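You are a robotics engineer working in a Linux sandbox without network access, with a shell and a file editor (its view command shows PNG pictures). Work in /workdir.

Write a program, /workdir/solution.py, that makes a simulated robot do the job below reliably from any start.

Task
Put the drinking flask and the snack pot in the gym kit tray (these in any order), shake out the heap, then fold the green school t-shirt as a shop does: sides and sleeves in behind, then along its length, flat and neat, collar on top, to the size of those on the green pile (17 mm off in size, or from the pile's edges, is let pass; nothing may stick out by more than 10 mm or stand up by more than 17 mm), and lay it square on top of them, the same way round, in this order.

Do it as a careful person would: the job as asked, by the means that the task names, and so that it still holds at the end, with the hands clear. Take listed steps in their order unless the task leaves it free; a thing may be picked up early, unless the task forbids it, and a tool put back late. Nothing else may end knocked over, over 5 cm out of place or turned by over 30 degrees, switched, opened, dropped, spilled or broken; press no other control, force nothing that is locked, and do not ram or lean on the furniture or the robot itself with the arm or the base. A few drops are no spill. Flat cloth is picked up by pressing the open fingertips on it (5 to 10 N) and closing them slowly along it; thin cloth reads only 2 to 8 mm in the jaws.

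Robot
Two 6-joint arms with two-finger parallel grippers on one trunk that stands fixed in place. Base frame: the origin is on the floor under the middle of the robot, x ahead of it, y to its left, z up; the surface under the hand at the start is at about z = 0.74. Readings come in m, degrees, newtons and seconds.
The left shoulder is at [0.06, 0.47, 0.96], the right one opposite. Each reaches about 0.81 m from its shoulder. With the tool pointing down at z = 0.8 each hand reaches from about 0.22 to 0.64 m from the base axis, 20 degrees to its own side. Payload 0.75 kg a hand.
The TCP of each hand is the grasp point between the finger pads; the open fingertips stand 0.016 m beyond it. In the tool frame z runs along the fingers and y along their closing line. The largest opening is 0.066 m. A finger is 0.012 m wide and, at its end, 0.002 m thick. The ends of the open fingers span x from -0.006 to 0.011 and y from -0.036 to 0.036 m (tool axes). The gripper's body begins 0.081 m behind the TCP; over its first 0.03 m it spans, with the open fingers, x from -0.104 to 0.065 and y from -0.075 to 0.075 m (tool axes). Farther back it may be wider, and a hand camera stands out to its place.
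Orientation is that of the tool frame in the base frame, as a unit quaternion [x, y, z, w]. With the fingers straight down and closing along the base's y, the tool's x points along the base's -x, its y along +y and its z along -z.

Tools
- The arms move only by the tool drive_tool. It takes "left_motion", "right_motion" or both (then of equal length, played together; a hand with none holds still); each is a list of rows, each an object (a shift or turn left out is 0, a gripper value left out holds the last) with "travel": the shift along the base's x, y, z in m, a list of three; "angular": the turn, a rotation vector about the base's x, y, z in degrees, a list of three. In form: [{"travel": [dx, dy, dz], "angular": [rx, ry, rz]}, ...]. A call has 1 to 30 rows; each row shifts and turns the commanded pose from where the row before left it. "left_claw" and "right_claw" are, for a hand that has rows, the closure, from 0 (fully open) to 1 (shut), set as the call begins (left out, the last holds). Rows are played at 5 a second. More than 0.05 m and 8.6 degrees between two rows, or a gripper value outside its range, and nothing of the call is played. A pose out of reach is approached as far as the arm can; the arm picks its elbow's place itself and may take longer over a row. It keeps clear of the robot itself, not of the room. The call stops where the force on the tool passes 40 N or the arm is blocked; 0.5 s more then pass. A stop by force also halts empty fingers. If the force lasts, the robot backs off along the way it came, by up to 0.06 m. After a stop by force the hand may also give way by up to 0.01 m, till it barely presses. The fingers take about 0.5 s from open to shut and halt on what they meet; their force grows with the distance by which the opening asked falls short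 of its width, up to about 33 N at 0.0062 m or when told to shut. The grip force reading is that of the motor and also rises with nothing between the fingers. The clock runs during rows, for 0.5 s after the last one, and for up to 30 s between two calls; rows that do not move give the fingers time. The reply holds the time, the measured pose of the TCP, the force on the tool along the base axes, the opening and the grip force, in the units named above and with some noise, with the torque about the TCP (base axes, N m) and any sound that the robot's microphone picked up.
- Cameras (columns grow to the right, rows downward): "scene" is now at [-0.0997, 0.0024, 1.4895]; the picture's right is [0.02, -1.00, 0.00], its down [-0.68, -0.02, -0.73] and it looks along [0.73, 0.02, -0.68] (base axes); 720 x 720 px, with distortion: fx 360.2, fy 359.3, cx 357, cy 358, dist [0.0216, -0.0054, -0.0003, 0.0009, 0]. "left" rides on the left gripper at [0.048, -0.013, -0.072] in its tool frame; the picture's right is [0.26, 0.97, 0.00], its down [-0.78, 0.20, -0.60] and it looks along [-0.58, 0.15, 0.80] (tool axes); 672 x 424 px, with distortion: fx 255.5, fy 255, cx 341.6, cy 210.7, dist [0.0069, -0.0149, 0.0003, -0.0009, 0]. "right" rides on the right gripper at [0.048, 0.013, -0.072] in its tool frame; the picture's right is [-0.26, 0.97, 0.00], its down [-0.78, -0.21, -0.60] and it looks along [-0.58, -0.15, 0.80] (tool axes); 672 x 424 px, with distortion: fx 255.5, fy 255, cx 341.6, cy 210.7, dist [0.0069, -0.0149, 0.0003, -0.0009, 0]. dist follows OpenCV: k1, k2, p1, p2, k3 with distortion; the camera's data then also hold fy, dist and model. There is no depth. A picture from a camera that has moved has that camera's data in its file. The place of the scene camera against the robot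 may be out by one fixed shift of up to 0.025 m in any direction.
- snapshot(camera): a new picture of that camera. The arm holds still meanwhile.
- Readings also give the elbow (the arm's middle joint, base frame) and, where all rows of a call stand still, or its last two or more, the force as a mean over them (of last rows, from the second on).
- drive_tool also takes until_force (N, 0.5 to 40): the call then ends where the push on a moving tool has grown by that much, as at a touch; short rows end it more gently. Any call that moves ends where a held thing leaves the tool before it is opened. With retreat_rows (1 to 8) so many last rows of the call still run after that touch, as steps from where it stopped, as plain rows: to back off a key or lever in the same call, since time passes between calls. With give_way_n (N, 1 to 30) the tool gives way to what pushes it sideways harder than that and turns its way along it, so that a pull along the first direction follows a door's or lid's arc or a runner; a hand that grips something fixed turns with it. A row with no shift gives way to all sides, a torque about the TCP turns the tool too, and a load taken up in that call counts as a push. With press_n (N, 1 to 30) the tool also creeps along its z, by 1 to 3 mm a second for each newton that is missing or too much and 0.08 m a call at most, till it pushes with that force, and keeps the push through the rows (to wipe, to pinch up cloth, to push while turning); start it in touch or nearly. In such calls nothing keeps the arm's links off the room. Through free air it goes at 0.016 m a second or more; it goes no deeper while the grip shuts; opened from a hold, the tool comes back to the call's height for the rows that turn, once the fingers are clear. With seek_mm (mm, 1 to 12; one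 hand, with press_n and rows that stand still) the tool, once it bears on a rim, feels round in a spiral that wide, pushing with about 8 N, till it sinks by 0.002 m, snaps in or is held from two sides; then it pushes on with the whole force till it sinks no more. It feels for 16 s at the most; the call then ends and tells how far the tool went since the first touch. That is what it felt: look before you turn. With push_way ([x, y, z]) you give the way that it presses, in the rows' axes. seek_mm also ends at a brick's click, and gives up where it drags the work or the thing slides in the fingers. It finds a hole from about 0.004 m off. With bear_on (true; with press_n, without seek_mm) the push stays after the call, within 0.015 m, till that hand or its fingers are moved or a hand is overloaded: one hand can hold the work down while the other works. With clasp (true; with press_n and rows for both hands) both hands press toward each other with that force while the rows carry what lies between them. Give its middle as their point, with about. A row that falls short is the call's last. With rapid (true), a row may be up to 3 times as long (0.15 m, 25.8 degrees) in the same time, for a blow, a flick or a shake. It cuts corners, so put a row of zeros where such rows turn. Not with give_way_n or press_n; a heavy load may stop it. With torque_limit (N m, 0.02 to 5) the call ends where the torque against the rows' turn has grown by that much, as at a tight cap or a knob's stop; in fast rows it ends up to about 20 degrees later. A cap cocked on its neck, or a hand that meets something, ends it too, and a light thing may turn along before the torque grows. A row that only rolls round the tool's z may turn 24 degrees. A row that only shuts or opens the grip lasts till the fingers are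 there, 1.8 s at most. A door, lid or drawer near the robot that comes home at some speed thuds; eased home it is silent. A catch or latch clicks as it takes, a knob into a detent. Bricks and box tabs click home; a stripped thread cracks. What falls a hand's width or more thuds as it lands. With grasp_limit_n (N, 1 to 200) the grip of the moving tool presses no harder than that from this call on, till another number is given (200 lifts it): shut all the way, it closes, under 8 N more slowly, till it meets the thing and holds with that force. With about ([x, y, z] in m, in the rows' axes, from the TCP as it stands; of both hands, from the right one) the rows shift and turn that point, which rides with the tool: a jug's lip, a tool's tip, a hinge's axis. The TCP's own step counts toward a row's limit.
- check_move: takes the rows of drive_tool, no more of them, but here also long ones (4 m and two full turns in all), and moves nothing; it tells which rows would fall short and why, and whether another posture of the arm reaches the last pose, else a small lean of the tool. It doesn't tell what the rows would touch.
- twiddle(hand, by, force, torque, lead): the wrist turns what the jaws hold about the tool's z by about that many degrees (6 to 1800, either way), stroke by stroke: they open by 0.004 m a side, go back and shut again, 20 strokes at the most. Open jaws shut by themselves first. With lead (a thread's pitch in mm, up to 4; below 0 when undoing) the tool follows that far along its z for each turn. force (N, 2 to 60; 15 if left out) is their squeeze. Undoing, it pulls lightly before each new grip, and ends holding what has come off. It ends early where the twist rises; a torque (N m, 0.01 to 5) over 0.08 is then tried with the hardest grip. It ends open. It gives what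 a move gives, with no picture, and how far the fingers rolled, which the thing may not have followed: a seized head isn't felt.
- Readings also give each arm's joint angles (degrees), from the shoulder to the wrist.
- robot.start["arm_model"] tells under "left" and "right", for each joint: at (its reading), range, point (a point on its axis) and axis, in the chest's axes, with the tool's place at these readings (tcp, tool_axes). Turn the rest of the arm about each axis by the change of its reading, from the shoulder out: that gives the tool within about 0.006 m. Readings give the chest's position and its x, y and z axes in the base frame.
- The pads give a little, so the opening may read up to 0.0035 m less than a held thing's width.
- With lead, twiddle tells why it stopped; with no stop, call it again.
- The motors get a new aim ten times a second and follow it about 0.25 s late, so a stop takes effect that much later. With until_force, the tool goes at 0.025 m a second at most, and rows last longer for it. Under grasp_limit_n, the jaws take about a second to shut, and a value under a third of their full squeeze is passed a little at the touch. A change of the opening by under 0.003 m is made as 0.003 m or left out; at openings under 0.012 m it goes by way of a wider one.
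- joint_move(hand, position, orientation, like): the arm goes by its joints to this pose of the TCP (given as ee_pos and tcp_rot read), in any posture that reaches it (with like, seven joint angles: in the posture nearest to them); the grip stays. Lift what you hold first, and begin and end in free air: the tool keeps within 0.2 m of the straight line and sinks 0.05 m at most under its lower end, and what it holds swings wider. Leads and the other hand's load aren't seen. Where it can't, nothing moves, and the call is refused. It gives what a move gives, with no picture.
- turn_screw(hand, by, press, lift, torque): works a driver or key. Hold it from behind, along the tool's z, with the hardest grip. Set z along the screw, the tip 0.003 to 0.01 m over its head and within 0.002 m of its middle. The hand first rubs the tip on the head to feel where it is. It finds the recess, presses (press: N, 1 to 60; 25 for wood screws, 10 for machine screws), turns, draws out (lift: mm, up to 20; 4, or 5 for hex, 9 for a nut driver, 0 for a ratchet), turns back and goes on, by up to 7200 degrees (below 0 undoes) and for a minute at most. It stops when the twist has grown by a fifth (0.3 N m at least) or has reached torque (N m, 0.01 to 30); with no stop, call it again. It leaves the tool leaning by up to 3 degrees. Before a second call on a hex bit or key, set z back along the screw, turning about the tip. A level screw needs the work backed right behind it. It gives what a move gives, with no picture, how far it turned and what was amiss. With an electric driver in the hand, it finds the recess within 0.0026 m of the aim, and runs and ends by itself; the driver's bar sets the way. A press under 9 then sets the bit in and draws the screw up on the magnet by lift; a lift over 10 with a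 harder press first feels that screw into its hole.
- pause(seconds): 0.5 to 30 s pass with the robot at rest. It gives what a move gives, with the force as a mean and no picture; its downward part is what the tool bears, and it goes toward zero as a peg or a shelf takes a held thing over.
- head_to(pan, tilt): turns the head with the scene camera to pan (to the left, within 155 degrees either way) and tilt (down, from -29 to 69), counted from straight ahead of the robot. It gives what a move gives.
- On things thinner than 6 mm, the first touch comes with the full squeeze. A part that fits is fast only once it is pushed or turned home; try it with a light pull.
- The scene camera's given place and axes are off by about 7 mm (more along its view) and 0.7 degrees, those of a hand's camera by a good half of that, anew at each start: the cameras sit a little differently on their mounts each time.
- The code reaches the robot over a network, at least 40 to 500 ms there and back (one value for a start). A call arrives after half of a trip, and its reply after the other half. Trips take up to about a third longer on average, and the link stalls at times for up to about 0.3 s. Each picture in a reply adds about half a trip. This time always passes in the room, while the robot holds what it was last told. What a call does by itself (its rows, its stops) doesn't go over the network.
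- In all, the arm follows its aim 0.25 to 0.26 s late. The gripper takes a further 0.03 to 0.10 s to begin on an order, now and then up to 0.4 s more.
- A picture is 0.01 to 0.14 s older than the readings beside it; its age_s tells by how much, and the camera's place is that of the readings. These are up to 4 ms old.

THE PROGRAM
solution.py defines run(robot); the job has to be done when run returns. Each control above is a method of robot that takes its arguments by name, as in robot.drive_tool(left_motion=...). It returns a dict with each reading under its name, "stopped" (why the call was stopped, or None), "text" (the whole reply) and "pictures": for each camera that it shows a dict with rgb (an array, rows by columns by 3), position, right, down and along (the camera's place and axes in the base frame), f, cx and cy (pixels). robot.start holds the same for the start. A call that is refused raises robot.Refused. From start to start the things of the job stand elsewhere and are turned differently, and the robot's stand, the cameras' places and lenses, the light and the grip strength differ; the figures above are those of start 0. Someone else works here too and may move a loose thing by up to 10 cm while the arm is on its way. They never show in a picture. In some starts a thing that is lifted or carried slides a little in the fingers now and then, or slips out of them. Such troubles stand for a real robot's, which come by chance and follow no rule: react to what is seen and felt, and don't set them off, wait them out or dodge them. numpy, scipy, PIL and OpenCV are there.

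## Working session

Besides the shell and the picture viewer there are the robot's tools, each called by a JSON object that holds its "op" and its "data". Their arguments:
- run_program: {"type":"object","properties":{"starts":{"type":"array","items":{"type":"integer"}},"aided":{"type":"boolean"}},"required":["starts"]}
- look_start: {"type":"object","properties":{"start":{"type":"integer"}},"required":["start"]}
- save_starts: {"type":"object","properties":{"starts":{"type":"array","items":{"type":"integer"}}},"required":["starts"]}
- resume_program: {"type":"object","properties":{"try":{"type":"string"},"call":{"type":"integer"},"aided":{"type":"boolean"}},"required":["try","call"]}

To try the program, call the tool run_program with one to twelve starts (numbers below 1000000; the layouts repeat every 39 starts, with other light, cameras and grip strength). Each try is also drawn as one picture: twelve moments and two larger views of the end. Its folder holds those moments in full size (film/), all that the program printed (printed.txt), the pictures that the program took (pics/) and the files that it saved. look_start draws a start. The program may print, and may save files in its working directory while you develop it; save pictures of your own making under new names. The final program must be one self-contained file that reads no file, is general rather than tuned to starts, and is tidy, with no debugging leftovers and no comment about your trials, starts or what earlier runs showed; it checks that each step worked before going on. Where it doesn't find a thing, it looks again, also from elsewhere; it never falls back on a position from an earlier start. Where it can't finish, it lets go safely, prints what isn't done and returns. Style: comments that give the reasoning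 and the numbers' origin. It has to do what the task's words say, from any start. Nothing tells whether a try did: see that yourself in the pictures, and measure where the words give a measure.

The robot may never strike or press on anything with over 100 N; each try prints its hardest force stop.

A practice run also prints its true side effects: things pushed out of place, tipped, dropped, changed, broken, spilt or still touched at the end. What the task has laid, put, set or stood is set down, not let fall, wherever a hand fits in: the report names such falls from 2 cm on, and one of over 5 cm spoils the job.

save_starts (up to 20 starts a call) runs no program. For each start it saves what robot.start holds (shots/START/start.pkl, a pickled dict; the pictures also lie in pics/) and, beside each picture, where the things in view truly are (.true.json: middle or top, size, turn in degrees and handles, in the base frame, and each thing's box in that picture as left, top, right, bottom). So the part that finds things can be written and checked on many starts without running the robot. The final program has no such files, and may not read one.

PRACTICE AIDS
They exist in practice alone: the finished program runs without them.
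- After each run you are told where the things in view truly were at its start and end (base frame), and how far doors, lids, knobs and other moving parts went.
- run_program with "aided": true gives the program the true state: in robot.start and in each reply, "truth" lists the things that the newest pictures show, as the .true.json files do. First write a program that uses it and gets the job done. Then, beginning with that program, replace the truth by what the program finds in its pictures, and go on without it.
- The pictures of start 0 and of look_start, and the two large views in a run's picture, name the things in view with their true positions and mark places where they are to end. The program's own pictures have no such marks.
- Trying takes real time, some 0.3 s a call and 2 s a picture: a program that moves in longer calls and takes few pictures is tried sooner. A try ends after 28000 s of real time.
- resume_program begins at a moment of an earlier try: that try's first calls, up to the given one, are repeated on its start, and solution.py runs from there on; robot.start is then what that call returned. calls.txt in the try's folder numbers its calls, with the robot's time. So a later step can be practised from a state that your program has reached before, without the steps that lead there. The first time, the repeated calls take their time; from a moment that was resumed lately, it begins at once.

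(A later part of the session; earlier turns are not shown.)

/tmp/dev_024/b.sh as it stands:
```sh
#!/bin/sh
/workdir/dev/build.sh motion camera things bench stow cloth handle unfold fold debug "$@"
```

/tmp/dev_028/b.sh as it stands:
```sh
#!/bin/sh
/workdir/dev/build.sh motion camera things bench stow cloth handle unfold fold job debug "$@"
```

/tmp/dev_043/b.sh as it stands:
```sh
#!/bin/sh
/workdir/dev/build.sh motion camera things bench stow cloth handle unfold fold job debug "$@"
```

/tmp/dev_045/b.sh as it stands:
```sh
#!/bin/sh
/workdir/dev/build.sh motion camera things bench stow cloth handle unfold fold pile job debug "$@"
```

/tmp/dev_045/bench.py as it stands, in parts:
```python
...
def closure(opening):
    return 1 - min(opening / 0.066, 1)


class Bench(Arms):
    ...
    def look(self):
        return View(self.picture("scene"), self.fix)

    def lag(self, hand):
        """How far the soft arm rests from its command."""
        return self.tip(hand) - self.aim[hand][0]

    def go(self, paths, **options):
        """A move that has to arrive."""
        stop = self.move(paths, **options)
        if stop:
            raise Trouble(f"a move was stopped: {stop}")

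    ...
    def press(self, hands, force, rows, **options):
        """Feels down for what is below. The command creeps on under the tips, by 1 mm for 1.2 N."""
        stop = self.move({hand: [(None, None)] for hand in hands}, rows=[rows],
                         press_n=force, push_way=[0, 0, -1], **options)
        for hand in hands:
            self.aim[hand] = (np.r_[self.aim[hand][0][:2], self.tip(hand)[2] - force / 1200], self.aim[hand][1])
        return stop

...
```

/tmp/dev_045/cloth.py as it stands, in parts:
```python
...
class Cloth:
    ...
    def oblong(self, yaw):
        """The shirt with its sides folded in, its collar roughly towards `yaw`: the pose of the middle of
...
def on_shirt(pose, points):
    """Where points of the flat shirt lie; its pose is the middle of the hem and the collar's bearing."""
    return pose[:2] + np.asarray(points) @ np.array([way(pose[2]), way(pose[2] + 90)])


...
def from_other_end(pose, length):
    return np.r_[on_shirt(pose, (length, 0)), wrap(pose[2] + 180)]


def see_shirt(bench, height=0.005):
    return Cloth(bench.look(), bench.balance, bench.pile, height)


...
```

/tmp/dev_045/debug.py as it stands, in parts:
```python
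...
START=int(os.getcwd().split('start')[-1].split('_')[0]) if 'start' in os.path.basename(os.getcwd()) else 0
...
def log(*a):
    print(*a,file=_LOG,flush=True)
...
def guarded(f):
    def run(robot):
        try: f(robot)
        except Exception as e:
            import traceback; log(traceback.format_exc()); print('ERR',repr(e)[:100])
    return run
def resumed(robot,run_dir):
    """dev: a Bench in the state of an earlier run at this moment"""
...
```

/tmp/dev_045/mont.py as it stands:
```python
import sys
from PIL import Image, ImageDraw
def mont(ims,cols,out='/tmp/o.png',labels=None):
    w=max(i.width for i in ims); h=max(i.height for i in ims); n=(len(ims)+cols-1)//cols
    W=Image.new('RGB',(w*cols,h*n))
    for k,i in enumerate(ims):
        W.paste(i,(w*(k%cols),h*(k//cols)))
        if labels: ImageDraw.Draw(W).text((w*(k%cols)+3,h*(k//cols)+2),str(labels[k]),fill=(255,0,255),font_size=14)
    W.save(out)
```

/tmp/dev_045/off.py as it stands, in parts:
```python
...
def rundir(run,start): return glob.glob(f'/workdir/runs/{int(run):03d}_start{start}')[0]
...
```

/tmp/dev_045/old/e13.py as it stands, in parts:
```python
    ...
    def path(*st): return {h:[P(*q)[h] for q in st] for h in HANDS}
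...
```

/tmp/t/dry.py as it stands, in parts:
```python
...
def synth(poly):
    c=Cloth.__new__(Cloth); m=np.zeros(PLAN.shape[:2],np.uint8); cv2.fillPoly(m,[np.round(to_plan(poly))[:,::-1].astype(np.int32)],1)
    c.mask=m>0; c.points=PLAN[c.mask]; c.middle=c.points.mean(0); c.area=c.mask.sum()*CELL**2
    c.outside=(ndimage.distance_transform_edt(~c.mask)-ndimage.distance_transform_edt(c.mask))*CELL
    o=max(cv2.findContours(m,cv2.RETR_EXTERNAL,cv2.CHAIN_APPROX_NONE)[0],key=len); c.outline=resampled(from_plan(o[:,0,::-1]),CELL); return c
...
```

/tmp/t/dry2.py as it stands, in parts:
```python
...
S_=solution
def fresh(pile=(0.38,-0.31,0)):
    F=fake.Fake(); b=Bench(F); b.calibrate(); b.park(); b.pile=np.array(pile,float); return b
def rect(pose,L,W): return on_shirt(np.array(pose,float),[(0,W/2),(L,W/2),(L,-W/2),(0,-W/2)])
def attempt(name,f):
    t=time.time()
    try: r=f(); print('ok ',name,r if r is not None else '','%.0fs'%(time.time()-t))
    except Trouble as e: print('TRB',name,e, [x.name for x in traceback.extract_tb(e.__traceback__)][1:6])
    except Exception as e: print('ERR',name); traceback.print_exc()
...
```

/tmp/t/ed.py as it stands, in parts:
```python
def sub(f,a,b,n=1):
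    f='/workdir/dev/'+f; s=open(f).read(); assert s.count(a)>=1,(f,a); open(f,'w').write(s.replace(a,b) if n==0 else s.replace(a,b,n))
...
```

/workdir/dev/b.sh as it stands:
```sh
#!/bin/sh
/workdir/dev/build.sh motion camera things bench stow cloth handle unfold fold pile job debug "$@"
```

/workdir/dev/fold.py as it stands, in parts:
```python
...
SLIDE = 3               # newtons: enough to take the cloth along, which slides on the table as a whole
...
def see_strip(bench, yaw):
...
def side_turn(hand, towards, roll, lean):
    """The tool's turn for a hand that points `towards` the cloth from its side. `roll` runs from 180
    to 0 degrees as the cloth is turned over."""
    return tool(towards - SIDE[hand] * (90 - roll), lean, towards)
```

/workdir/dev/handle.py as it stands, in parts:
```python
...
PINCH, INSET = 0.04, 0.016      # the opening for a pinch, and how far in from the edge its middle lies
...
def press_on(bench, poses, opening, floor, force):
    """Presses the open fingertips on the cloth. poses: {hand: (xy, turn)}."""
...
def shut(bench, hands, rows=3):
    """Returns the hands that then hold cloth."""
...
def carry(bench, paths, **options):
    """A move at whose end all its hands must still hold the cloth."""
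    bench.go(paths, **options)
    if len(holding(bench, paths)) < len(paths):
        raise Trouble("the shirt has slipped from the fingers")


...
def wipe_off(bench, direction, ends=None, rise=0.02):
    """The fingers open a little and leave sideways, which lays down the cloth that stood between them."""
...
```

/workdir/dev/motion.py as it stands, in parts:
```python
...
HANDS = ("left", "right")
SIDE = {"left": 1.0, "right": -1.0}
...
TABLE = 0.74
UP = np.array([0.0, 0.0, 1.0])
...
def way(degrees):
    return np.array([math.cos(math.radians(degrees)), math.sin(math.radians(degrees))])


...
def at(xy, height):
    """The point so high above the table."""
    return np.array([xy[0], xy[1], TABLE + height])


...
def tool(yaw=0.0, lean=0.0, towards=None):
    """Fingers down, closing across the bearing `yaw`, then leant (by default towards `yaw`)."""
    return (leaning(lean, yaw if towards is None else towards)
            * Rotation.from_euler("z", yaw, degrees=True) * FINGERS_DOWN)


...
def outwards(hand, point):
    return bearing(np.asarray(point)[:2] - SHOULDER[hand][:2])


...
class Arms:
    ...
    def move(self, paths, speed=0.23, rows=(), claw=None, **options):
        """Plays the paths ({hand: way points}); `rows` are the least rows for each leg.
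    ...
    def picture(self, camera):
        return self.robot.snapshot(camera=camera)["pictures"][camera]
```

View /tmp/p.png

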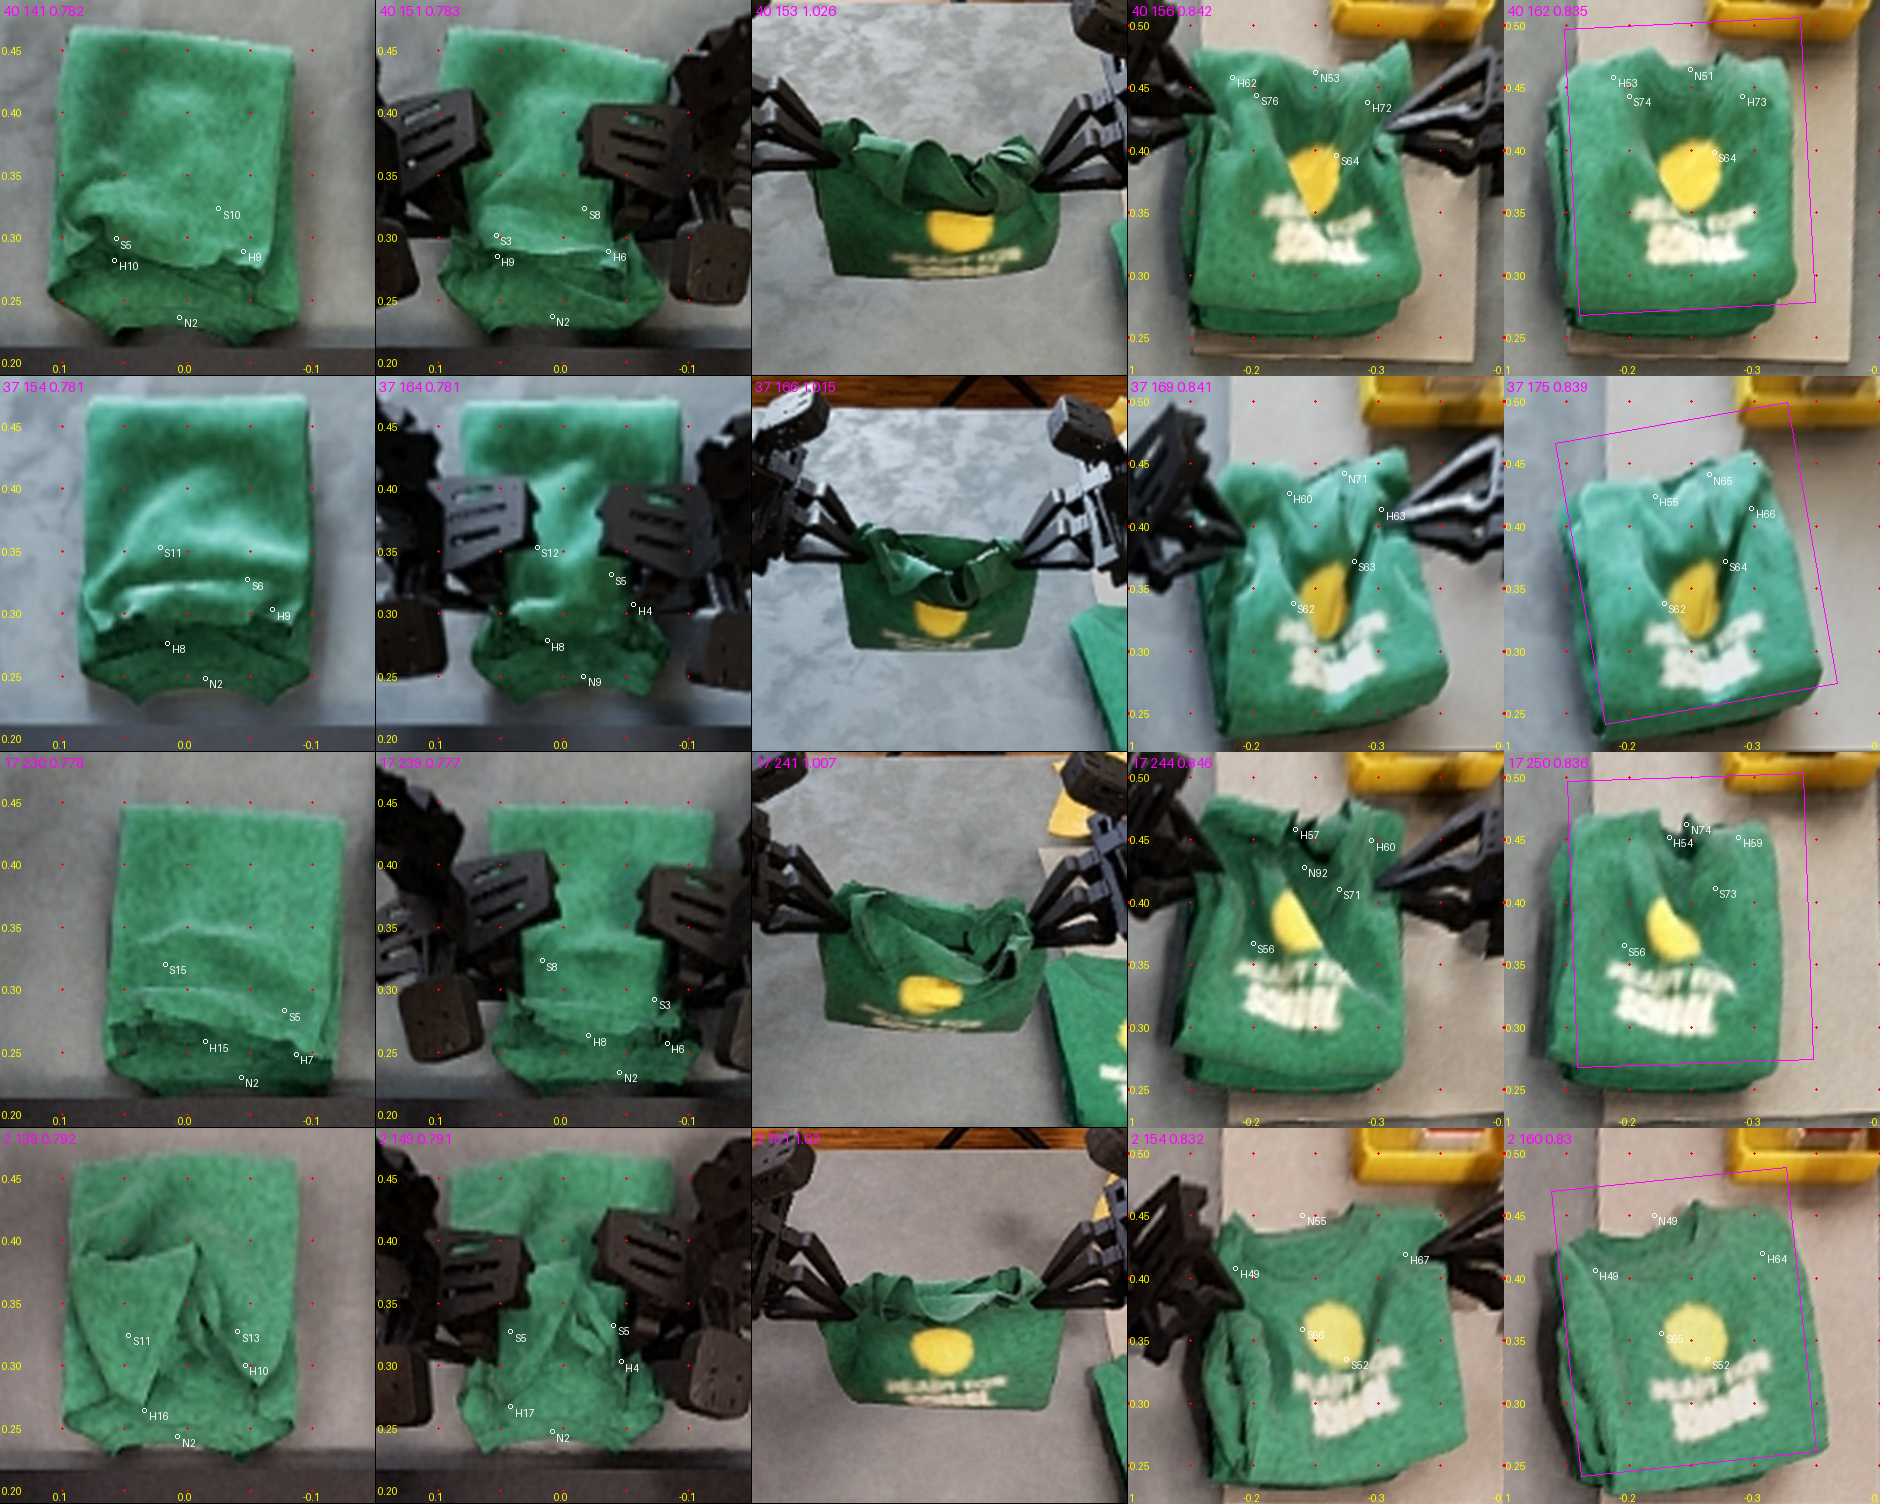

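```bash
cd /workdir; cat dev/build.sh; cat /tmp/t/ed.py; cat /tmp/t/dry2.py; sed -n 120,135p runs/028_start46/calls.txt | cut -c1-150; head -3 runs/043_start46/log.txt | cut -c1-200; head -5 runs/043_start46/calls.txt | cut -c1-200; cat dev/off.py; cat /tmp/t/tv.py
```

```text
#!/bin/sh
# usage: build.sh part part ...
cd /workdir; : > solution.py
for p in "$@"; do cat dev/$p.py >> solution.py; done
python3 -m py_compile solution.py && rm -rf __pycache__
def sub(f,a,b,n=1):
    f='/workdir/dev/'+f; s=open(f).read(); assert s.count(a)>=1,(f,a); open(f,'w').write(s.replace(a,b) if n==0 else s.replace(a,b,n))
def between(f,a,b,new):
    f='/workdir/dev/'+f; s=open(f).read(); i=s.index(a); j=s.index(b,i) if b else len(s); open(f,'w').write(s[:i]+new+s[j:])
exec(open('/tmp/t/dry.py').read())
import itertools, time, traceback
S_=solution
def fresh(pile=(0.38,-0.31,0)):
    F=fake.Fake(); b=Bench(F); b.calibrate(); b.park(); b.pile=np.array(pile,float); return b
def rect(pose,L,W): return on_shirt(np.array(pose,float),[(0,W/2),(L,W/2),(L,-W/2),(0,-W/2)])
def attempt(name,f):
    t=time.time()
    try: r=f(); print('ok ',name,r if r is not None else '','%.0fs'%(time.time()-t))
    except Trouble as e: print('TRB',name,e, [x.name for x in traceback.extract_tb(e.__traceback__)][1:6])
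    except Exception as e: print('ERR',name); traceback.print_exc()
def endgame(pile,packet=(0.50,0.0,180)):
    b=fresh(pile); state={'p':np.array(pile,float)}
    S_.see_shirt=lambda bench,h=0: synth(rect(packet,0.232,0.195))
    pp=S_._pp if hasattr(S_,'_pp') else S_.push_pile; S_._pp=pp
    def push(bench,aside): pp(bench,aside); state['p']=state['p']+np.r_[way(state['p'][2]+90)*aside,0]
    S_.push_pile=push
    b.find=lambda *a,**k: state['p'].copy()
    S_.locate=lambda *a:(state['p'].copy(),0.8)
    S_.see_hanging=lambda bench,drops,sh,v=None:np.array([0.6 if drops[0]<0.1 else 0])
    S_.see_pile=lambda bench:(None,state['p'][:2].copy())
    c0=b.reply['clock']
    draw_pile_near(b); d=b.pile_drawn; lay_on_pile(b); push_pile_back(b)
    return 'drawn %.3f left %.3f  t=%.0f'%(d,b.pile_drawn,b.reply['clock']-c0)
if __name__=='__main__':
    for x,y,yaw in [(0.38,-0.31,0),(0.392,-0.332,6),(0.392,-0.332,-5),(0.367,-0.295,6),(0.367,-0.332,-5),(0.367,-0.295,-5),(0.392,-0.295,6),(0.40,-0.40,0),(0.45,-0.3,0),(0.33,-0.25,10)]:
        attempt((x,y,yaw),lambda:endgame((x,y,yaw)))
    for pk in [(0.47,0.03,172),(0.47,-0.03,188),(0.53,0.03,188),(0.53,-0.03,172)]:
        attempt(pk,lambda:endgame((0.38,-0.31,0),pk))
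120 200.1 s snapshot
121 203.7 s drive_tool
122 203.8 s snapshot
123 206.9 s drive_tool
124 207.0 s snapshot
125 209.8 s drive_tool
126 209.9 s snapshot
127 212.1 s drive_tool
128 212.1 s snapshot
129 212.3 s snapshot
130 212.4 s snapshot
131 213.6 s drive_tool
132 215.4 s drive_tool
133 215.4 s snapshot
134 216.3 s drive_tool
135 217.5 s drive_tool
VARIANT [1] Sun Dec 27 01:05:44 2026
resume at 176.6 ['arm_model', 'chest axes', 'chest position', 'clock']
  pic 129_scene.png [[0.627, 0.03, 0.758], [0.615, -0.049, 0.756], [0.299, 0.048, 0.753], [0.299, -0.043, 0.758]] [0.21, 0.007, 0.742] open 0.54 top 0.764
1 1.1 s head_to
2 4.1 s drive_tool
3 4.2 s snapshot
4 7.2 s drive_tool
5 7.3 s snapshot
"""Offline helpers: load the build's namespace and a run's pictures."""
import sys,os,json,pickle,glob
import numpy as np, cv2
from PIL import Image, ImageDraw
sys.path.insert(0,'/workdir/dev')
from mont import mont
def load(*parts):
    ns={}
    exec(compile(''.join(open(f'/workdir/dev/{p}.py').read() for p in parts),'build','exec'),ns); return ns
def picture(path):
    d=json.load(open(path[:-4]+'.json')); d['rgb']=np.array(Image.open(path).convert('RGB')); return d
def rundir(run,start): return glob.glob(f'/workdir/runs/{int(run):03d}_start{start}')[0]
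def cal(d): return pickle.load(open(d+'/cal.pkl','rb'))
def plan(ns,view,x=(0.19,0.80),y=(-0.45,0.5),h=0.005,px=0.001,grid=0.05):
    """top view, x up, y left"""
    xs=np.arange(x[1],x[0],-px); ys=np.arange(y[1],y[0],-px)
    X,Y=np.meshgrid(xs,ys,indexing='ij')
    pix=view.pixel(np.stack([X,Y,np.full_like(X,.74+h)],-1)).astype(np.float32)
    im=Image.fromarray(cv2.remap(view.rgb,pix[...,0],pix[...,1],cv2.INTER_CUBIC)); d=ImageDraw.Draw(im)
    to=lambda p:((y[1]-p[1])/px,(x[1]-p[0])/px)
    if grid:
        for gx in np.arange(np.ceil(x[0]/grid)*grid,x[1],grid):
            for gy in np.arange(np.ceil(y[0]/grid)*grid,y[1],grid):
                u,v=to((gx,gy)); d.ellipse((u-1,v-1,u+1,v+1),fill=(255,0,0))
            d.text((2,to((gx,0))[1]-5),'%.2f'%gx,fill=(255,255,0))
        for gy in np.arange(np.ceil(y[0]/grid/2)*grid*2,y[1],grid*2): d.text((to((0,gy))[0]-10,im.height-12),'%.1f'%gy,fill=(255,255,0))
    return im,d,to
"""tv.py RUN START n1,n2,.. [cols] [x0 x1 y0 y1 px h] : top views with truth marks"""
import sys; sys.path.insert(0,'/workdir/dev')
from off import *
ns=load('motion','camera')
d=rundir(sys.argv[1],sys.argv[2]); fix=cal(d)[0]; P=pickle.load(open(d+'/pics.pkl','rb'))
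S=[p for p in P if 'scene' in p['file']]
a=[float(x) for x in sys.argv[5:]] or [.19,.72,-.3,.34,.0012,.005]
ims=[];L=[]
for n in sys.argv[3].split(','):
    p=S[int(n)] if n[0]=='-' else [p for p in S if int(p['file'][:3])==int(n)][0]
    v=ns['View'](picture(f"{d}/pics/{p['file']}"),fix)
    im,dr,to=plan(ns,v,x=a[:2],y=a[2:4],px=a[4],h=a[5])
    for t in p['truth'] or []:
        if t['name']=='green school t-shirt':
            for k,c in enumerate(t['own_corners']+[t['neck']]):
                u,w=to(c); dr.ellipse((u-2,w-2,u+2,w+2),outline=(255,255,255)); dr.text((u+4,w),'HHSSN'[k]+'%d'%round((c[2]-.74)*1000),fill=(255,255,255))
            L.append('%s top %.3f open %.2f'%(p['file'][:3],t['top_z'],t['lies_open'])); break
    else: L.append(p['file'][:3])
    ims.append(im)
mont(ims,int(sys.argv[4]) if len(sys.argv)>4 else 2,'/tmp/p.png',L)
```

```bash
cd /workdir; grep -n " 17[5-7]\.[0-9] s" runs/028_start46/calls.txt runs/043_start46/calls.txt
cat > dev/e1.py <<'E'

def slide_along(bench, pose, length, shift):
    mid = on_shirt(pose, (length / 2, 0))
    def hands_at(share, heights):
        spots = {hand: mid + np.array(shift) * share + way(pose[2]) * length * 0.27 * SIDE[hand] for hand in HANDS}
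        return {hand: (at(spots[hand], heights[hand]), tool(pose[2] - 135 - 50 * SIDE[hand], 10, outwards(hand, spots[hand]))) for hand in HANDS}
    above, low = (hands_at(0, dict.fromkeys(HANDS, height)) for height in (0.1, 0.04))
    bench.go({hand: [above[hand], low[hand]] for hand in HANDS}, claw=1)
    bench.move({hand: [(at(low[hand][0], 0.014) - bench.lag(hand), None)] for hand in HANDS}, speed=0.06)
    bench.press(HANDS, SLIDE, rows=4)
    step = hands_at(1, {hand: bench.aim[hand][0][2] - TABLE for hand in HANDS})
    bench.go({hand: [step[hand]] for hand in HANDS}, speed=0.09, press_n=SLIDE, push_way=[0, 0, -1])
    bench.go({hand: [(bench.aim[hand][0] + UP * 0.09, None), (at((0.34, 0.24 * SIDE[hand]), 0.15), tool(-70 * SIDE[hand], 15))]
              for hand in HANDS}, claw=closure(PINCH))

def fold_shoulders(bench):
    cloth = see_shirt(bench, 0.008)
    pose, length, widths = cloth.oblong(180)
    frame = from_other_end(pose, length); log('FRAME', np.round(frame, 3), length, widths)
    sides = dict(zip(HANDS, cloth.sides(frame, [0.055])[0, ::-1]))
    spots = {hand: on_shirt(frame, (0.022, sides[hand])) + way(frame[2] - 45 * SIDE[hand]) * 0.014 for hand in HANDS}
    press_on(bench, {hand: (spots[hand], side_turn(hand, frame[2] - 90 * SIDE[hand], 45, 12)) for hand in HANDS}, 0.05, 0, 5.5)
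    log('GOT', shut(bench, HANDS, rows=6))
    half = (sides["left"] - sides["right"]) / 2 - 0.012
    mid = (sides["left"] + sides["right"]) / 2
    end = length + 0.046 - 0.034
    stations = ((0.05, 0.05, 50, 25), (0.11, 0.115, 65, 35), (end - 0.19, 0.16, 90, 40), (end - 0.075, 0.135, 118, 40), (end - 0.022, 0.07, 135, 40),
                (end, 0.03, 140, 38), (end + 0.01, 0.025, 142, 38))
    carry(bench, {hand: [(at(on_shirt(frame, (ahead, mid + half * SIDE[hand])), height),
                          side_turn(hand, frame[2] - 75 * SIDE[hand], roll, lean))
                         for ahead, height, roll, lean in stations] for hand in HANDS}, speed=0.22)
    bench.look()
    wipe_off(bench, {hand: way(frame[2] + 40 * SIDE[hand]) * 1.0 for hand in HANDS},
             {hand: (at((0.5, 0.28 * SIDE[hand]), 0.22), tool(-40 * SIDE[hand], 15)) for hand in HANDS}, rise=0.008)
    bench.look()
    bench.go({'right':[(at((0.52,-0.02),0.22),tool(30,10)),(None,None),(None,None)]},claw=0); bench.picture('right')

def run(robot):
    b=resumed(robot,'028_start46')
    cloth,pose=see_strip(b,180)
    slide_along(b,pose,0.42,(0.035,0))
    fold_shoulders(b)
run=guarded(run)
E
dev/b.sh e1; cat /tmp/t/dry.py; cat dev/fake.py
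```

```text
runs/028_start46/calls.txt:101:101 176.6 s drive_tool
runs/028_start46/calls.txt:102:102 176.6 s snapshot
runs/043_start46/calls.txt:101:101 176.6 s drive_tool
runs/043_start46/calls.txt:102:102 176.6 s snapshot
import sys; sys.path[:0]=['/workdir/dev','/workdir']; sys.dont_write_bytecode=True
import solution,fake,cam,pickle
from solution import *
solution._LOG=open('/tmp/t/dry.log','w')
def cal(s): s.balance=table_grey(s.look()); s.hand_balance=table_grey(View(s.picture('right')))
solution.Bench.calibrate=cal
F=fake.Fake(); b=Bench(F); b.calibrate(); b.park()
def synth(poly):
    c=Cloth.__new__(Cloth); m=np.zeros(PLAN.shape[:2],np.uint8); cv2.fillPoly(m,[np.round(to_plan(poly))[:,::-1].astype(np.int32)],1)
    c.mask=m>0; c.points=PLAN[c.mask]; c.middle=c.points.mean(0); c.area=c.mask.sum()*CELL**2
    c.outside=(ndimage.distance_transform_edt(~c.mask)-ndimage.distance_transform_edt(c.mask))*CELL
    o=max(cv2.findContours(m,cv2.RETR_EXTERNAL,cv2.CHAIN_APPROX_NONE)[0],key=len); c.outline=resampled(from_plan(o[:,0,::-1]),CELL); return c
def S(poly): return lambda h=0: synth(poly)
"""kinematic stand-in, to catch refusals and reach errors before spending simulator time"""
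import numpy as np, pickle
from scipy.spatial.transform import Rotation as Ro
class Fake:
    class Refused(Exception): pass
    def __init__(s,start=0,pic=None):
        s.start=pickle.load(open(f'/workdir/shots/{start}/start.pkl','rb')); s.r=dict(s.start); s.pic=pic; s.n=0
    def _r(s): s.r=dict(s.r); s.r['text']=''; s.n+=1; return s.r
    def head_to(s,**k): return s._r()
    def pause(s,**k): return s._r()
    def snapshot(s,camera): return dict(pictures={camera:s.pic or s.start['pictures'][camera]})
    def drive_tool(s,**k):
        f=3 if k.get('rapid') else 1; s.r=dict(s.r)
        for h in ('left','right'):
            if h+'_motion' not in k: continue
            m=k[h+'_motion']; assert 1<=len(m)<=30
            p=np.array(s.r[h+'_ee_pos']); R=Ro.from_quat(s.r[h+'_tcp_rot'])
            for row in m:
                assert np.linalg.norm(row['travel'])<=0.05*f and np.linalg.norm(row['angular'])<=8.6*f,row
                p=p+row['travel']; R=Ro.from_rotvec(row['angular'],degrees=True)*R
            s.r[h+'_ee_pos']=list(p); s.r[h+'_tcp_rot']=list(R.as_quat())
            if h+'_claw' in k: s.r[h+'_width']=max(0.066*(1-k[h+'_claw']),0.003)
        s.r['clock']+=len(m)*0.2+0.8
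        return s._r()
```

```bash
cd /tmp/t; cat > dry6.py <<'E'
exec(open('/tmp/t/dry2.py').read().split("if __name__")[0])
def t():
    b=fresh()
    S_.see_shirt=lambda bench,h=0: synth(rect((0.66,0,180),0.41,0.19))
    slide_along(b,np.array([0.622,0,179]),0.42,(0.035,0)); fold_shoulders(b)
attempt('x',t)
E
python3 dry6.py; tail -14 dry.log | cut -c1-170
```

```text
TRB x the left hand cannot reach [0.683 0.084 0.765] ['t', 'fold_shoulders', 'carry', 'go', '_lmove']
  pic ?
[   0|  2.6] park         L [0.33 0.4  0.96] e=[0 0 0] l=0 F=[0 0 1] w=66.0 R [ 0.33 -0.42  0.96] e=[0 0 0] l=0 F=[0 0 0] w=66.0 
[   0|  7.4] slide_along  L [0.299 0.006 0.78 ] e=[0 0 0] l=10 F=[0 0 1] w=3.0 R [0.525 0.002 0.78 ] e=[0 0 0] l=20 F=[0 0 0] w=3.0 
[   0|  8.8] slide_along  L [0.299 0.006 0.754] e=[0 0 0] l=10 F=[0 0 1] w=3.0 R [0.525 0.002 0.754] e=[0 0 0] l=20 F=[0 0 0] w=3.0 
[   0| 10.4] press        L [0.299 0.006 0.754] e=[0 0 0] l=10 F=[0 0 1] w=3.0 R [0.525 0.002 0.754] e=[0 0 0] l=20 F=[0 0 0] w=3.0 
[   0| 11.6] slide_along  L [0.334 0.006 0.754] e=[0 0 2] l=10 F=[0 0 1] w=3.0 R [0.56  0.002 0.754] e=[0 0 2] l=28 F=[0 0 0] w=3.0 
[   0| 15.0] slide_along  L [0.34  0.24  0.892] e=[0 0 2] l=15 F=[0 0 1] w=40.0 R [ 0.34  -0.24   0.892] e=[0 0 2] l=15 F=[0 0 0] w=40.0 
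FRAME [ 0.25   0.001 -0.222] 0.4112540022100776 [0.19408394 0.1940917  0.19408394 0.19403736 0.19209171 0.19208395
 0.19209171]
[   0| 18.0] press_on     L [0.282 0.087 0.772] e=[0 0 2] l=12 F=[0 0 1] w=50.0 R [ 0.281 -0.085  0.772] e=[0 0 2] l=12 F=[0 0 0] w=50.0 
[   0| 19.4] press_on     L [0.282 0.087 0.748] e=[0 0 2] l=12 F=[0 0 1] w=50.0 R [ 0.281 -0.085  0.748] e=[0 0 2] l=12 F=[0 0 0] w=50.0 
[   0| 21.2] press        L [0.282 0.087 0.748] e=[0 0 2] l=12 F=[0 0 1] w=50.0 R [ 0.281 -0.085  0.748] e=[0 0 2] l=12 F=[0 0 0] w=50.0 
[   0| 23.2] grip         L [0.282 0.087 0.748] e=[0 0 5] l=12 F=[0 0 1] w=3.0 R [ 0.281 -0.085  0.748] e=[0 0 5] l=12 F=[0 0 0] w=3.0 
GOT ['left', 'right']
```

{"op": "resume_program", "data": {"try": "028_start46", "call": 101, "aided": true}}

```text
start 46: the program ran to its end; ended at 177 s after 1 calls; force stops 0; side effects: none; picture: runs/047_start46/film.png
truly, at the start (base frame, m): drinking flask middle [0.66, -0.222, 0.797], turned -91.0 degrees; gym tray top [0.615, -0.348, 0.75], turned -91.0 degrees; snack pot middle [0.572, -0.22, 0.762], turned -91.0 degrees; green school t-shirt middle [0.46, 0.163, 0.774], its own corners (two of the hem, then the upper outer ends) [[0.467, 0.207, 0.741], [0.487, 0.157, 0.742], [0.469, 0.047, 0.741], [0.402, 0.203, 0.741]], the middle of its top edge [0.459, 0.133, 0.796], 18% lying open; folded green t-shirt middle [0.378, -0.295, 0.777], turned -90.0 degrees; folded green t-shirt middle [0.388, -0.293, 0.756], turned -93.0 degrees; pile board middle [0.478, -0.293, 0.743], turned -91.0 degrees; gym kit tray middle [0.615, -0.348, 0.761], turned -91.0 degrees
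truly, at the end (base frame, m): drinking flask middle [0.649, -0.321, 0.801], turned -91.0 degrees; gym tray top [0.614, -0.348, 0.75], turned -91.0 degrees; snack pot middle [0.596, -0.353, 0.766], turned -88.0 degrees; green school t-shirt middle [0.403, 0.001, 0.747], its own corners (two of the hem, then the upper outer ends) [[0.627, 0.03, 0.758], [0.615, -0.049, 0.756], [0.299, 0.048, 0.753], [0.299, -0.043, 0.758]], the middle of its top edge [0.21, 0.007, 0.742], 54% lying open; folded green t-shirt middle [0.378, -0.296, 0.777], turned -90.0 degrees; folded green t-shirt middle [0.388, -0.293, 0.756], turned -93.0 degrees; pile board middle [0.478, -0.293, 0.743], turned -91.0 degrees; gym kit tray middle [0.614, -0.348, 0.761], turned -91.0 degrees; striped face towel middle [0.816, -0.339, 0.764], its own corners [[0.881, -0.231, 0.743], [0.812, -0.385, 0.742], [0.855, -0.449, 0.743], [0.73, -0.205, 0.746]], 28% lying open
ERR Trouble('the sides are not folded in neatly')
```

```bash
cd /tmp/t; python3 - <<'E'
exec(open('/tmp/t/ed.py').read())
sub('e1.py',"cloth,pose=see_strip(b,180)","pose=see_shirt(b,0.008).oblong(180)[0]")
sub('e1.py',"side_turn(hand, frame[2] - 75 * SIDE[hand], roll, lean))","tool(frame[2] + (roll - 180) * SIDE[hand], lean, frame[2] - np.interp(roll, (50, 120), (85, 38)) * SIDE[hand]))")
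sub('e1.py',"(end - 0.075, 0.135, 118, 40), (end - 0.022, 0.07, 135, 40),","(end - 0.075, 0.135, 118, 46), (end - 0.022, 0.07, 135, 46),")
sub('e1.py',"(end, 0.03, 140, 38), (end + 0.01, 0.025, 142, 38))","(end, 0.03, 140, 46), (end + 0.01, 0.025, 142, 46))")
E
/workdir/dev/b.sh e1; python3 dry6.py; tail -6 dry.log | cut -c1-170
```

```text
ok  x  0s
  pic ?
[   0| 28.8] grip         L [0.683 0.084 0.768] e=[0 0 5] l=46 F=[0 0 1] w=16.0 R [ 0.683 -0.085  0.768] e=[0 0 5] l=46 F=[0 0 0] w=16.0 
[   0| 31.6] wipe_off     L [0.5   0.28  0.965] e=[0 0 5] l=15 F=[0 0 1] w=16.0 R [ 0.5   -0.28   0.965] e=[0 0 5] l=15 F=[0 0 0] w=16.0 
  pic ?
[   0| 34.0] fold_shoulde R [ 0.52  -0.02   0.965] e=[0 0 5] l=25 F=[0 0 0] w=66.0 
  pic ?
```

{"op": "resume_program", "data": {"try": "028_start46", "call": 101, "aided": true}}

```text
start 46: the program ran to its end; ended at 205 s after 18 calls; force stops 0; side effects: none; picture: runs/048_start46/film.png
truly, at the start (base frame, m): drinking flask middle [0.66, -0.222, 0.797], turned -91.0 degrees; gym tray top [0.615, -0.348, 0.75], turned -91.0 degrees; snack pot middle [0.572, -0.22, 0.762], turned -91.0 degrees; green school t-shirt middle [0.46, 0.163, 0.774], its own corners (two of the hem, then the upper outer ends) [[0.467, 0.207, 0.741], [0.487, 0.157, 0.742], [0.469, 0.047, 0.741], [0.402, 0.203, 0.741]], the middle of its top edge [0.459, 0.133, 0.796], 18% lying open; folded green t-shirt middle [0.378, -0.295, 0.777], turned -90.0 degrees; folded green t-shirt middle [0.388, -0.293, 0.756], turned -93.0 degrees; pile board middle [0.478, -0.293, 0.743], turned -91.0 degrees; gym kit tray middle [0.615, -0.348, 0.761], turned -91.0 degrees
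truly, at the end (base frame, m): drinking flask middle [0.649, -0.321, 0.801], turned -91.0 degrees; gym tray top [0.614, -0.348, 0.75], turned -91.0 degrees; snack pot middle [0.596, -0.353, 0.766], turned -88.0 degrees; green school t-shirt middle [0.579, -0.001, 0.754], its own corners (two of the hem, then the upper outer ends) [[0.668, 0.035, 0.748], [0.655, -0.06, 0.751], [0.6, -0.065, 0.753], [0.552, 0.051, 0.749]], the middle of its top edge [0.695, -0.008, 0.742], 30% lying open; pile board middle [0.478, -0.293, 0.743], turned -91.0 degrees; folded green t-shirt middle [0.378, -0.296, 0.777], turned -90.0 degrees; folded green t-shirt middle [0.388, -0.293, 0.756], turned -93.0 degrees; gym kit tray middle [0.614, -0.348, 0.761], turned -91.0 degrees
```

```bash
cd /workdir/runs; cut -c1-220 048_start46/log.txt; cat > /tmp/t/allp.py <<'E'
"""allp.py RUN START [from] [cols]: crops of all pictures"""
import sys,glob; sys.path.insert(0,'/workdir/dev')
from off import *
d=rundir(sys.argv[1],sys.argv[2]); n0=int(sys.argv[3]) if len(sys.argv)>3 else 0
ims=[];T=[]
box=eval(sys.argv[5]) if len(sys.argv)>5 else (250,240,560,520)
for f in sorted(glob.glob(d+'/pics/*.png')):
    if int(os.path.basename(f)[:3])<n0: continue
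    im=Image.open(f).convert('RGB')
    im=im.crop(box).resize((496,448),Image.LANCZOS) if 'scene' in f else im.crop((110,0,580,424)).resize((496,448),Image.LANCZOS)
    ims.append(im);T.append(os.path.basename(f))
mont(ims,int(sys.argv[4]) if len(sys.argv)>4 else 4,'/tmp/p.png',T)
E
python3 /tmp/t/allp.py 048 46 0 3 "(260,290,460,500)"
```

```text
resume at 176.6 ['arm_model', 'chest axes', 'chest position', 'clock']
  pic 129_scene.png [[0.627, 0.03, 0.758], [0.615, -0.049, 0.756], [0.299, 0.048, 0.753], [0.299, -0.043, 0.758]] [0.21, 0.007, 0.742] open 0.54 top 0.764
[  14|179.6] slide_along  L [0.299 0.006 0.782] e=[ 0 -1  2] l=11 F=[ 0 -2  3] w=0.0 R [0.52 0.   0.78] e=[-6 -2  0] l=19 F=[-12 -13   2] w=0.0
[  17|180.8] slide_along  L [0.299 0.008 0.754] e=[0 0 2] l=11 F=[ 1 -2  4] w=0.0 R [0.525 0.004 0.759] e=[-6  0  6] l=22 F=[2 2 3] w=0.0
[  26|182.2] press        L [0.299 0.008 0.746] e=[ 0  1 -6] l=11 F=[ 0 -1  5] w=0.0 R [0.525 0.003 0.747] e=[-6 -1 -7] l=21 F=[-4 -3  4] w=0.0
[  33|183.1] slide_along  L [0.329 0.005 0.744] e=[-5 -2  1] l=11 F=[-7  9  7] w=0.0 R [0.552 0.006 0.747] e=[-9  3  3] l=27 F=[-11 -10   8] w=0.0
[  43|186.3] slide_along  L [0.342 0.239 0.883] e=[ 2 -1 -7] l=15 F=[ 7 -5 -3] w=40.1 R [ 0.337 -0.24   0.886] e=[-3  0 -4] l=15 F=[ 7  6 -1] w=40.1
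  pic 136_scene.png [[0.655, 0.038, 0.757], [0.64, -0.055, 0.756], [0.335, 0.069, 0.753], [0.326, -0.025, 0.756]] [0.244, 0.035, 0.742] open 0.53 top 0.763
FRAME [ 0.227  0.036 -5.437] 0.4270207981525528 [0.19579228 0.19911416 0.19778323 0.19228027 0.19113947 0.19047946
 0.18611731]
[  51|189.7] press_on     L [0.269 0.116 0.771] e=[ 2 -2  1] l=11 F=[ 2 -2  4] w=50.0 R [ 0.248 -0.047  0.775] e=[-3  1  5] l=12 F=[2 1 4] w=50.0
[  55|190.9] press_on     L [0.267 0.119 0.747] e=[ 3  0 -1] l=12 F=[ 2 -2  4] w=50.0 R [ 0.25  -0.049  0.747] e=[-4  0  5] l=12 F=[-1  1  4] w=50.0
[  66|192.5] press        L [0.267 0.119 0.745] e=[ 3  0 -2] l=12 F=[-1  1 11] w=50.7 R [ 0.251 -0.048  0.744] e=[-4  0  2] l=12 F=[-2 -4 15] w=51.0
[  86|194.3] grip         L [0.265 0.12  0.744] e=[0 1 3] l=11 F=[-3  5  7] w=3.1 R [ 0.251 -0.047  0.744] e=[-3  2  5] l=12 F=[-2 -3  9] w=3.7
GOT ['left', 'right']
[ 124|198.5] fold_shoulde L [0.677 0.075 0.76 ] e=[-5  0 -5] l=46 F=[-19   8   6] w=2.7 R [ 0.661 -0.082  0.763] e=[-6  4 -2] l=46 F=[-14  -8   5] w=3.7
  pic 143_scene.png [[0.668, 0.037, 0.753], [0.657, -0.059, 0.751], [0.6, -0.065, 0.753], [0.552, 0.051, 0.749]] [0.695, -0.009, 0.758] open 0.29 top 0.783
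[ 144|199.8] grip         L [0.679 0.076 0.757] e=[-3  0 -7] l=46 F=[-14   6   5] w=15.6 R [ 0.662 -0.084  0.761] e=[-4  2 -3] l=46 F=[-14  -8   6] w=15.6
[ 161|202.4] wipe_off     L [0.505 0.276 0.952] e=[ 5 -4 -8] l=15 F=[11 -4  0] w=15.6 R [ 0.499 -0.276  0.948] e=[ -1   4 -12] l=15 F=[10  4 -1] w=15.6
  pic 146_scene.png [[0.668, 0.035, 0.748], [0.655, -0.06, 0.751], [0.6, -0.065, 0.753], [0.552, 0.051, 0.749]] [0.695, -0.008, 0.742] open 0.3 top 0.779
[ 167|204.7] fold_shoulde R [ 0.514 -0.016  0.953] e=[-6  4 -7] l=24 F=[-12 -13  -2] w=66.0
  pic 148_right.png
```

View /tmp/p.png

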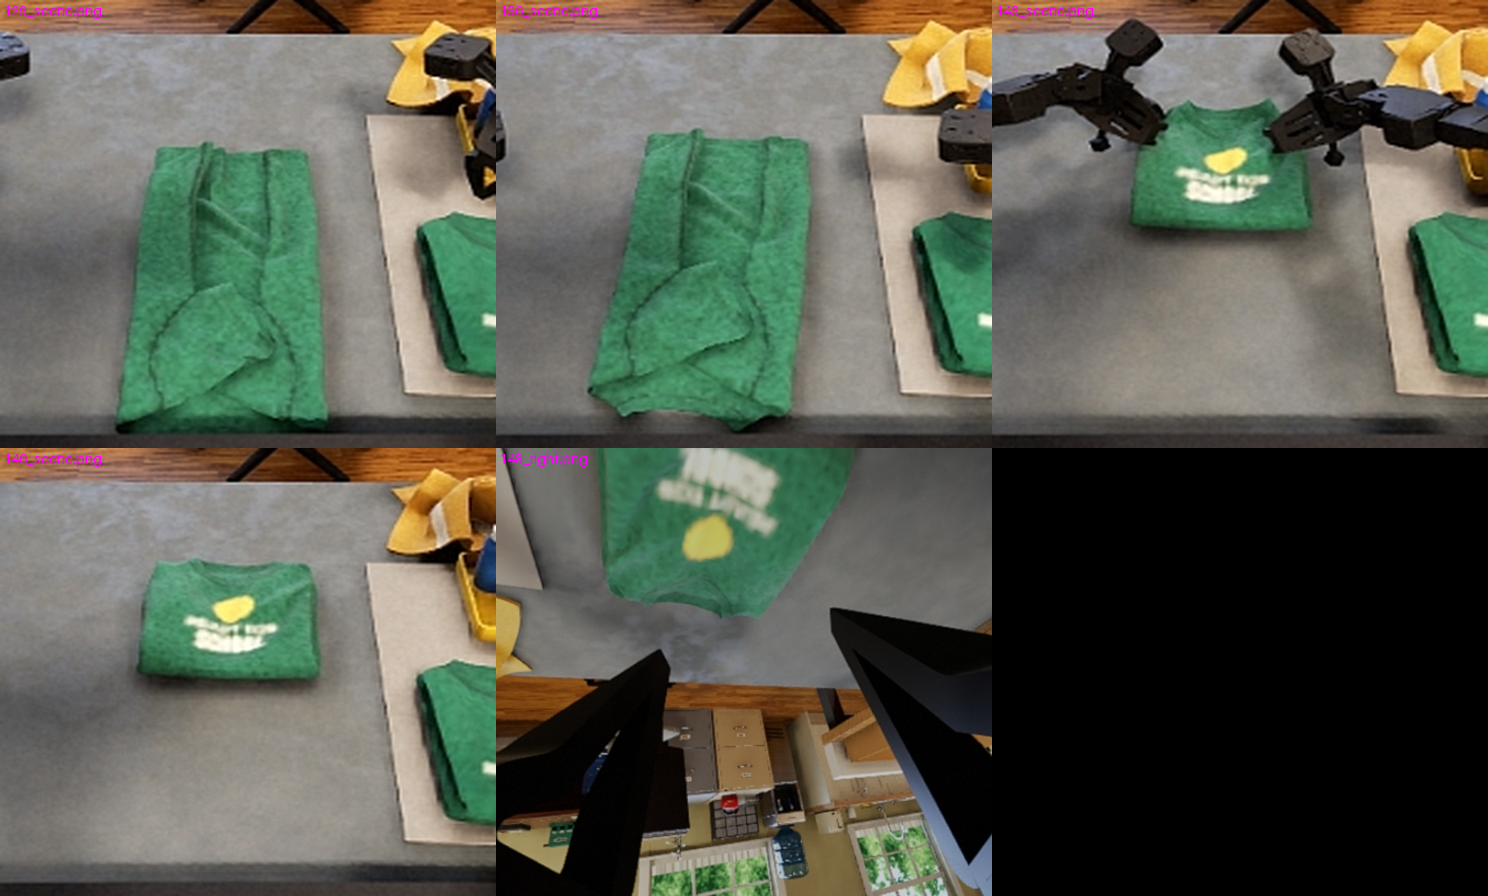

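```bash
cd /tmp/t; python3 tv.py 048 46 143,146 2 0.42 0.76 -0.17 0.17 0.0006 0.02; cp /tmp/p.png /tmp/p1.png; ls /workdir/runs/048_start46/film
```

```text
00_174s.png
01_177s.png
02_177s.png
03_186s.png
04_186s.png
05_186s.png
06_198s.png
07_198s.png
08_199s.png
09_202s.png
10_202s.png
11_205s.png
```

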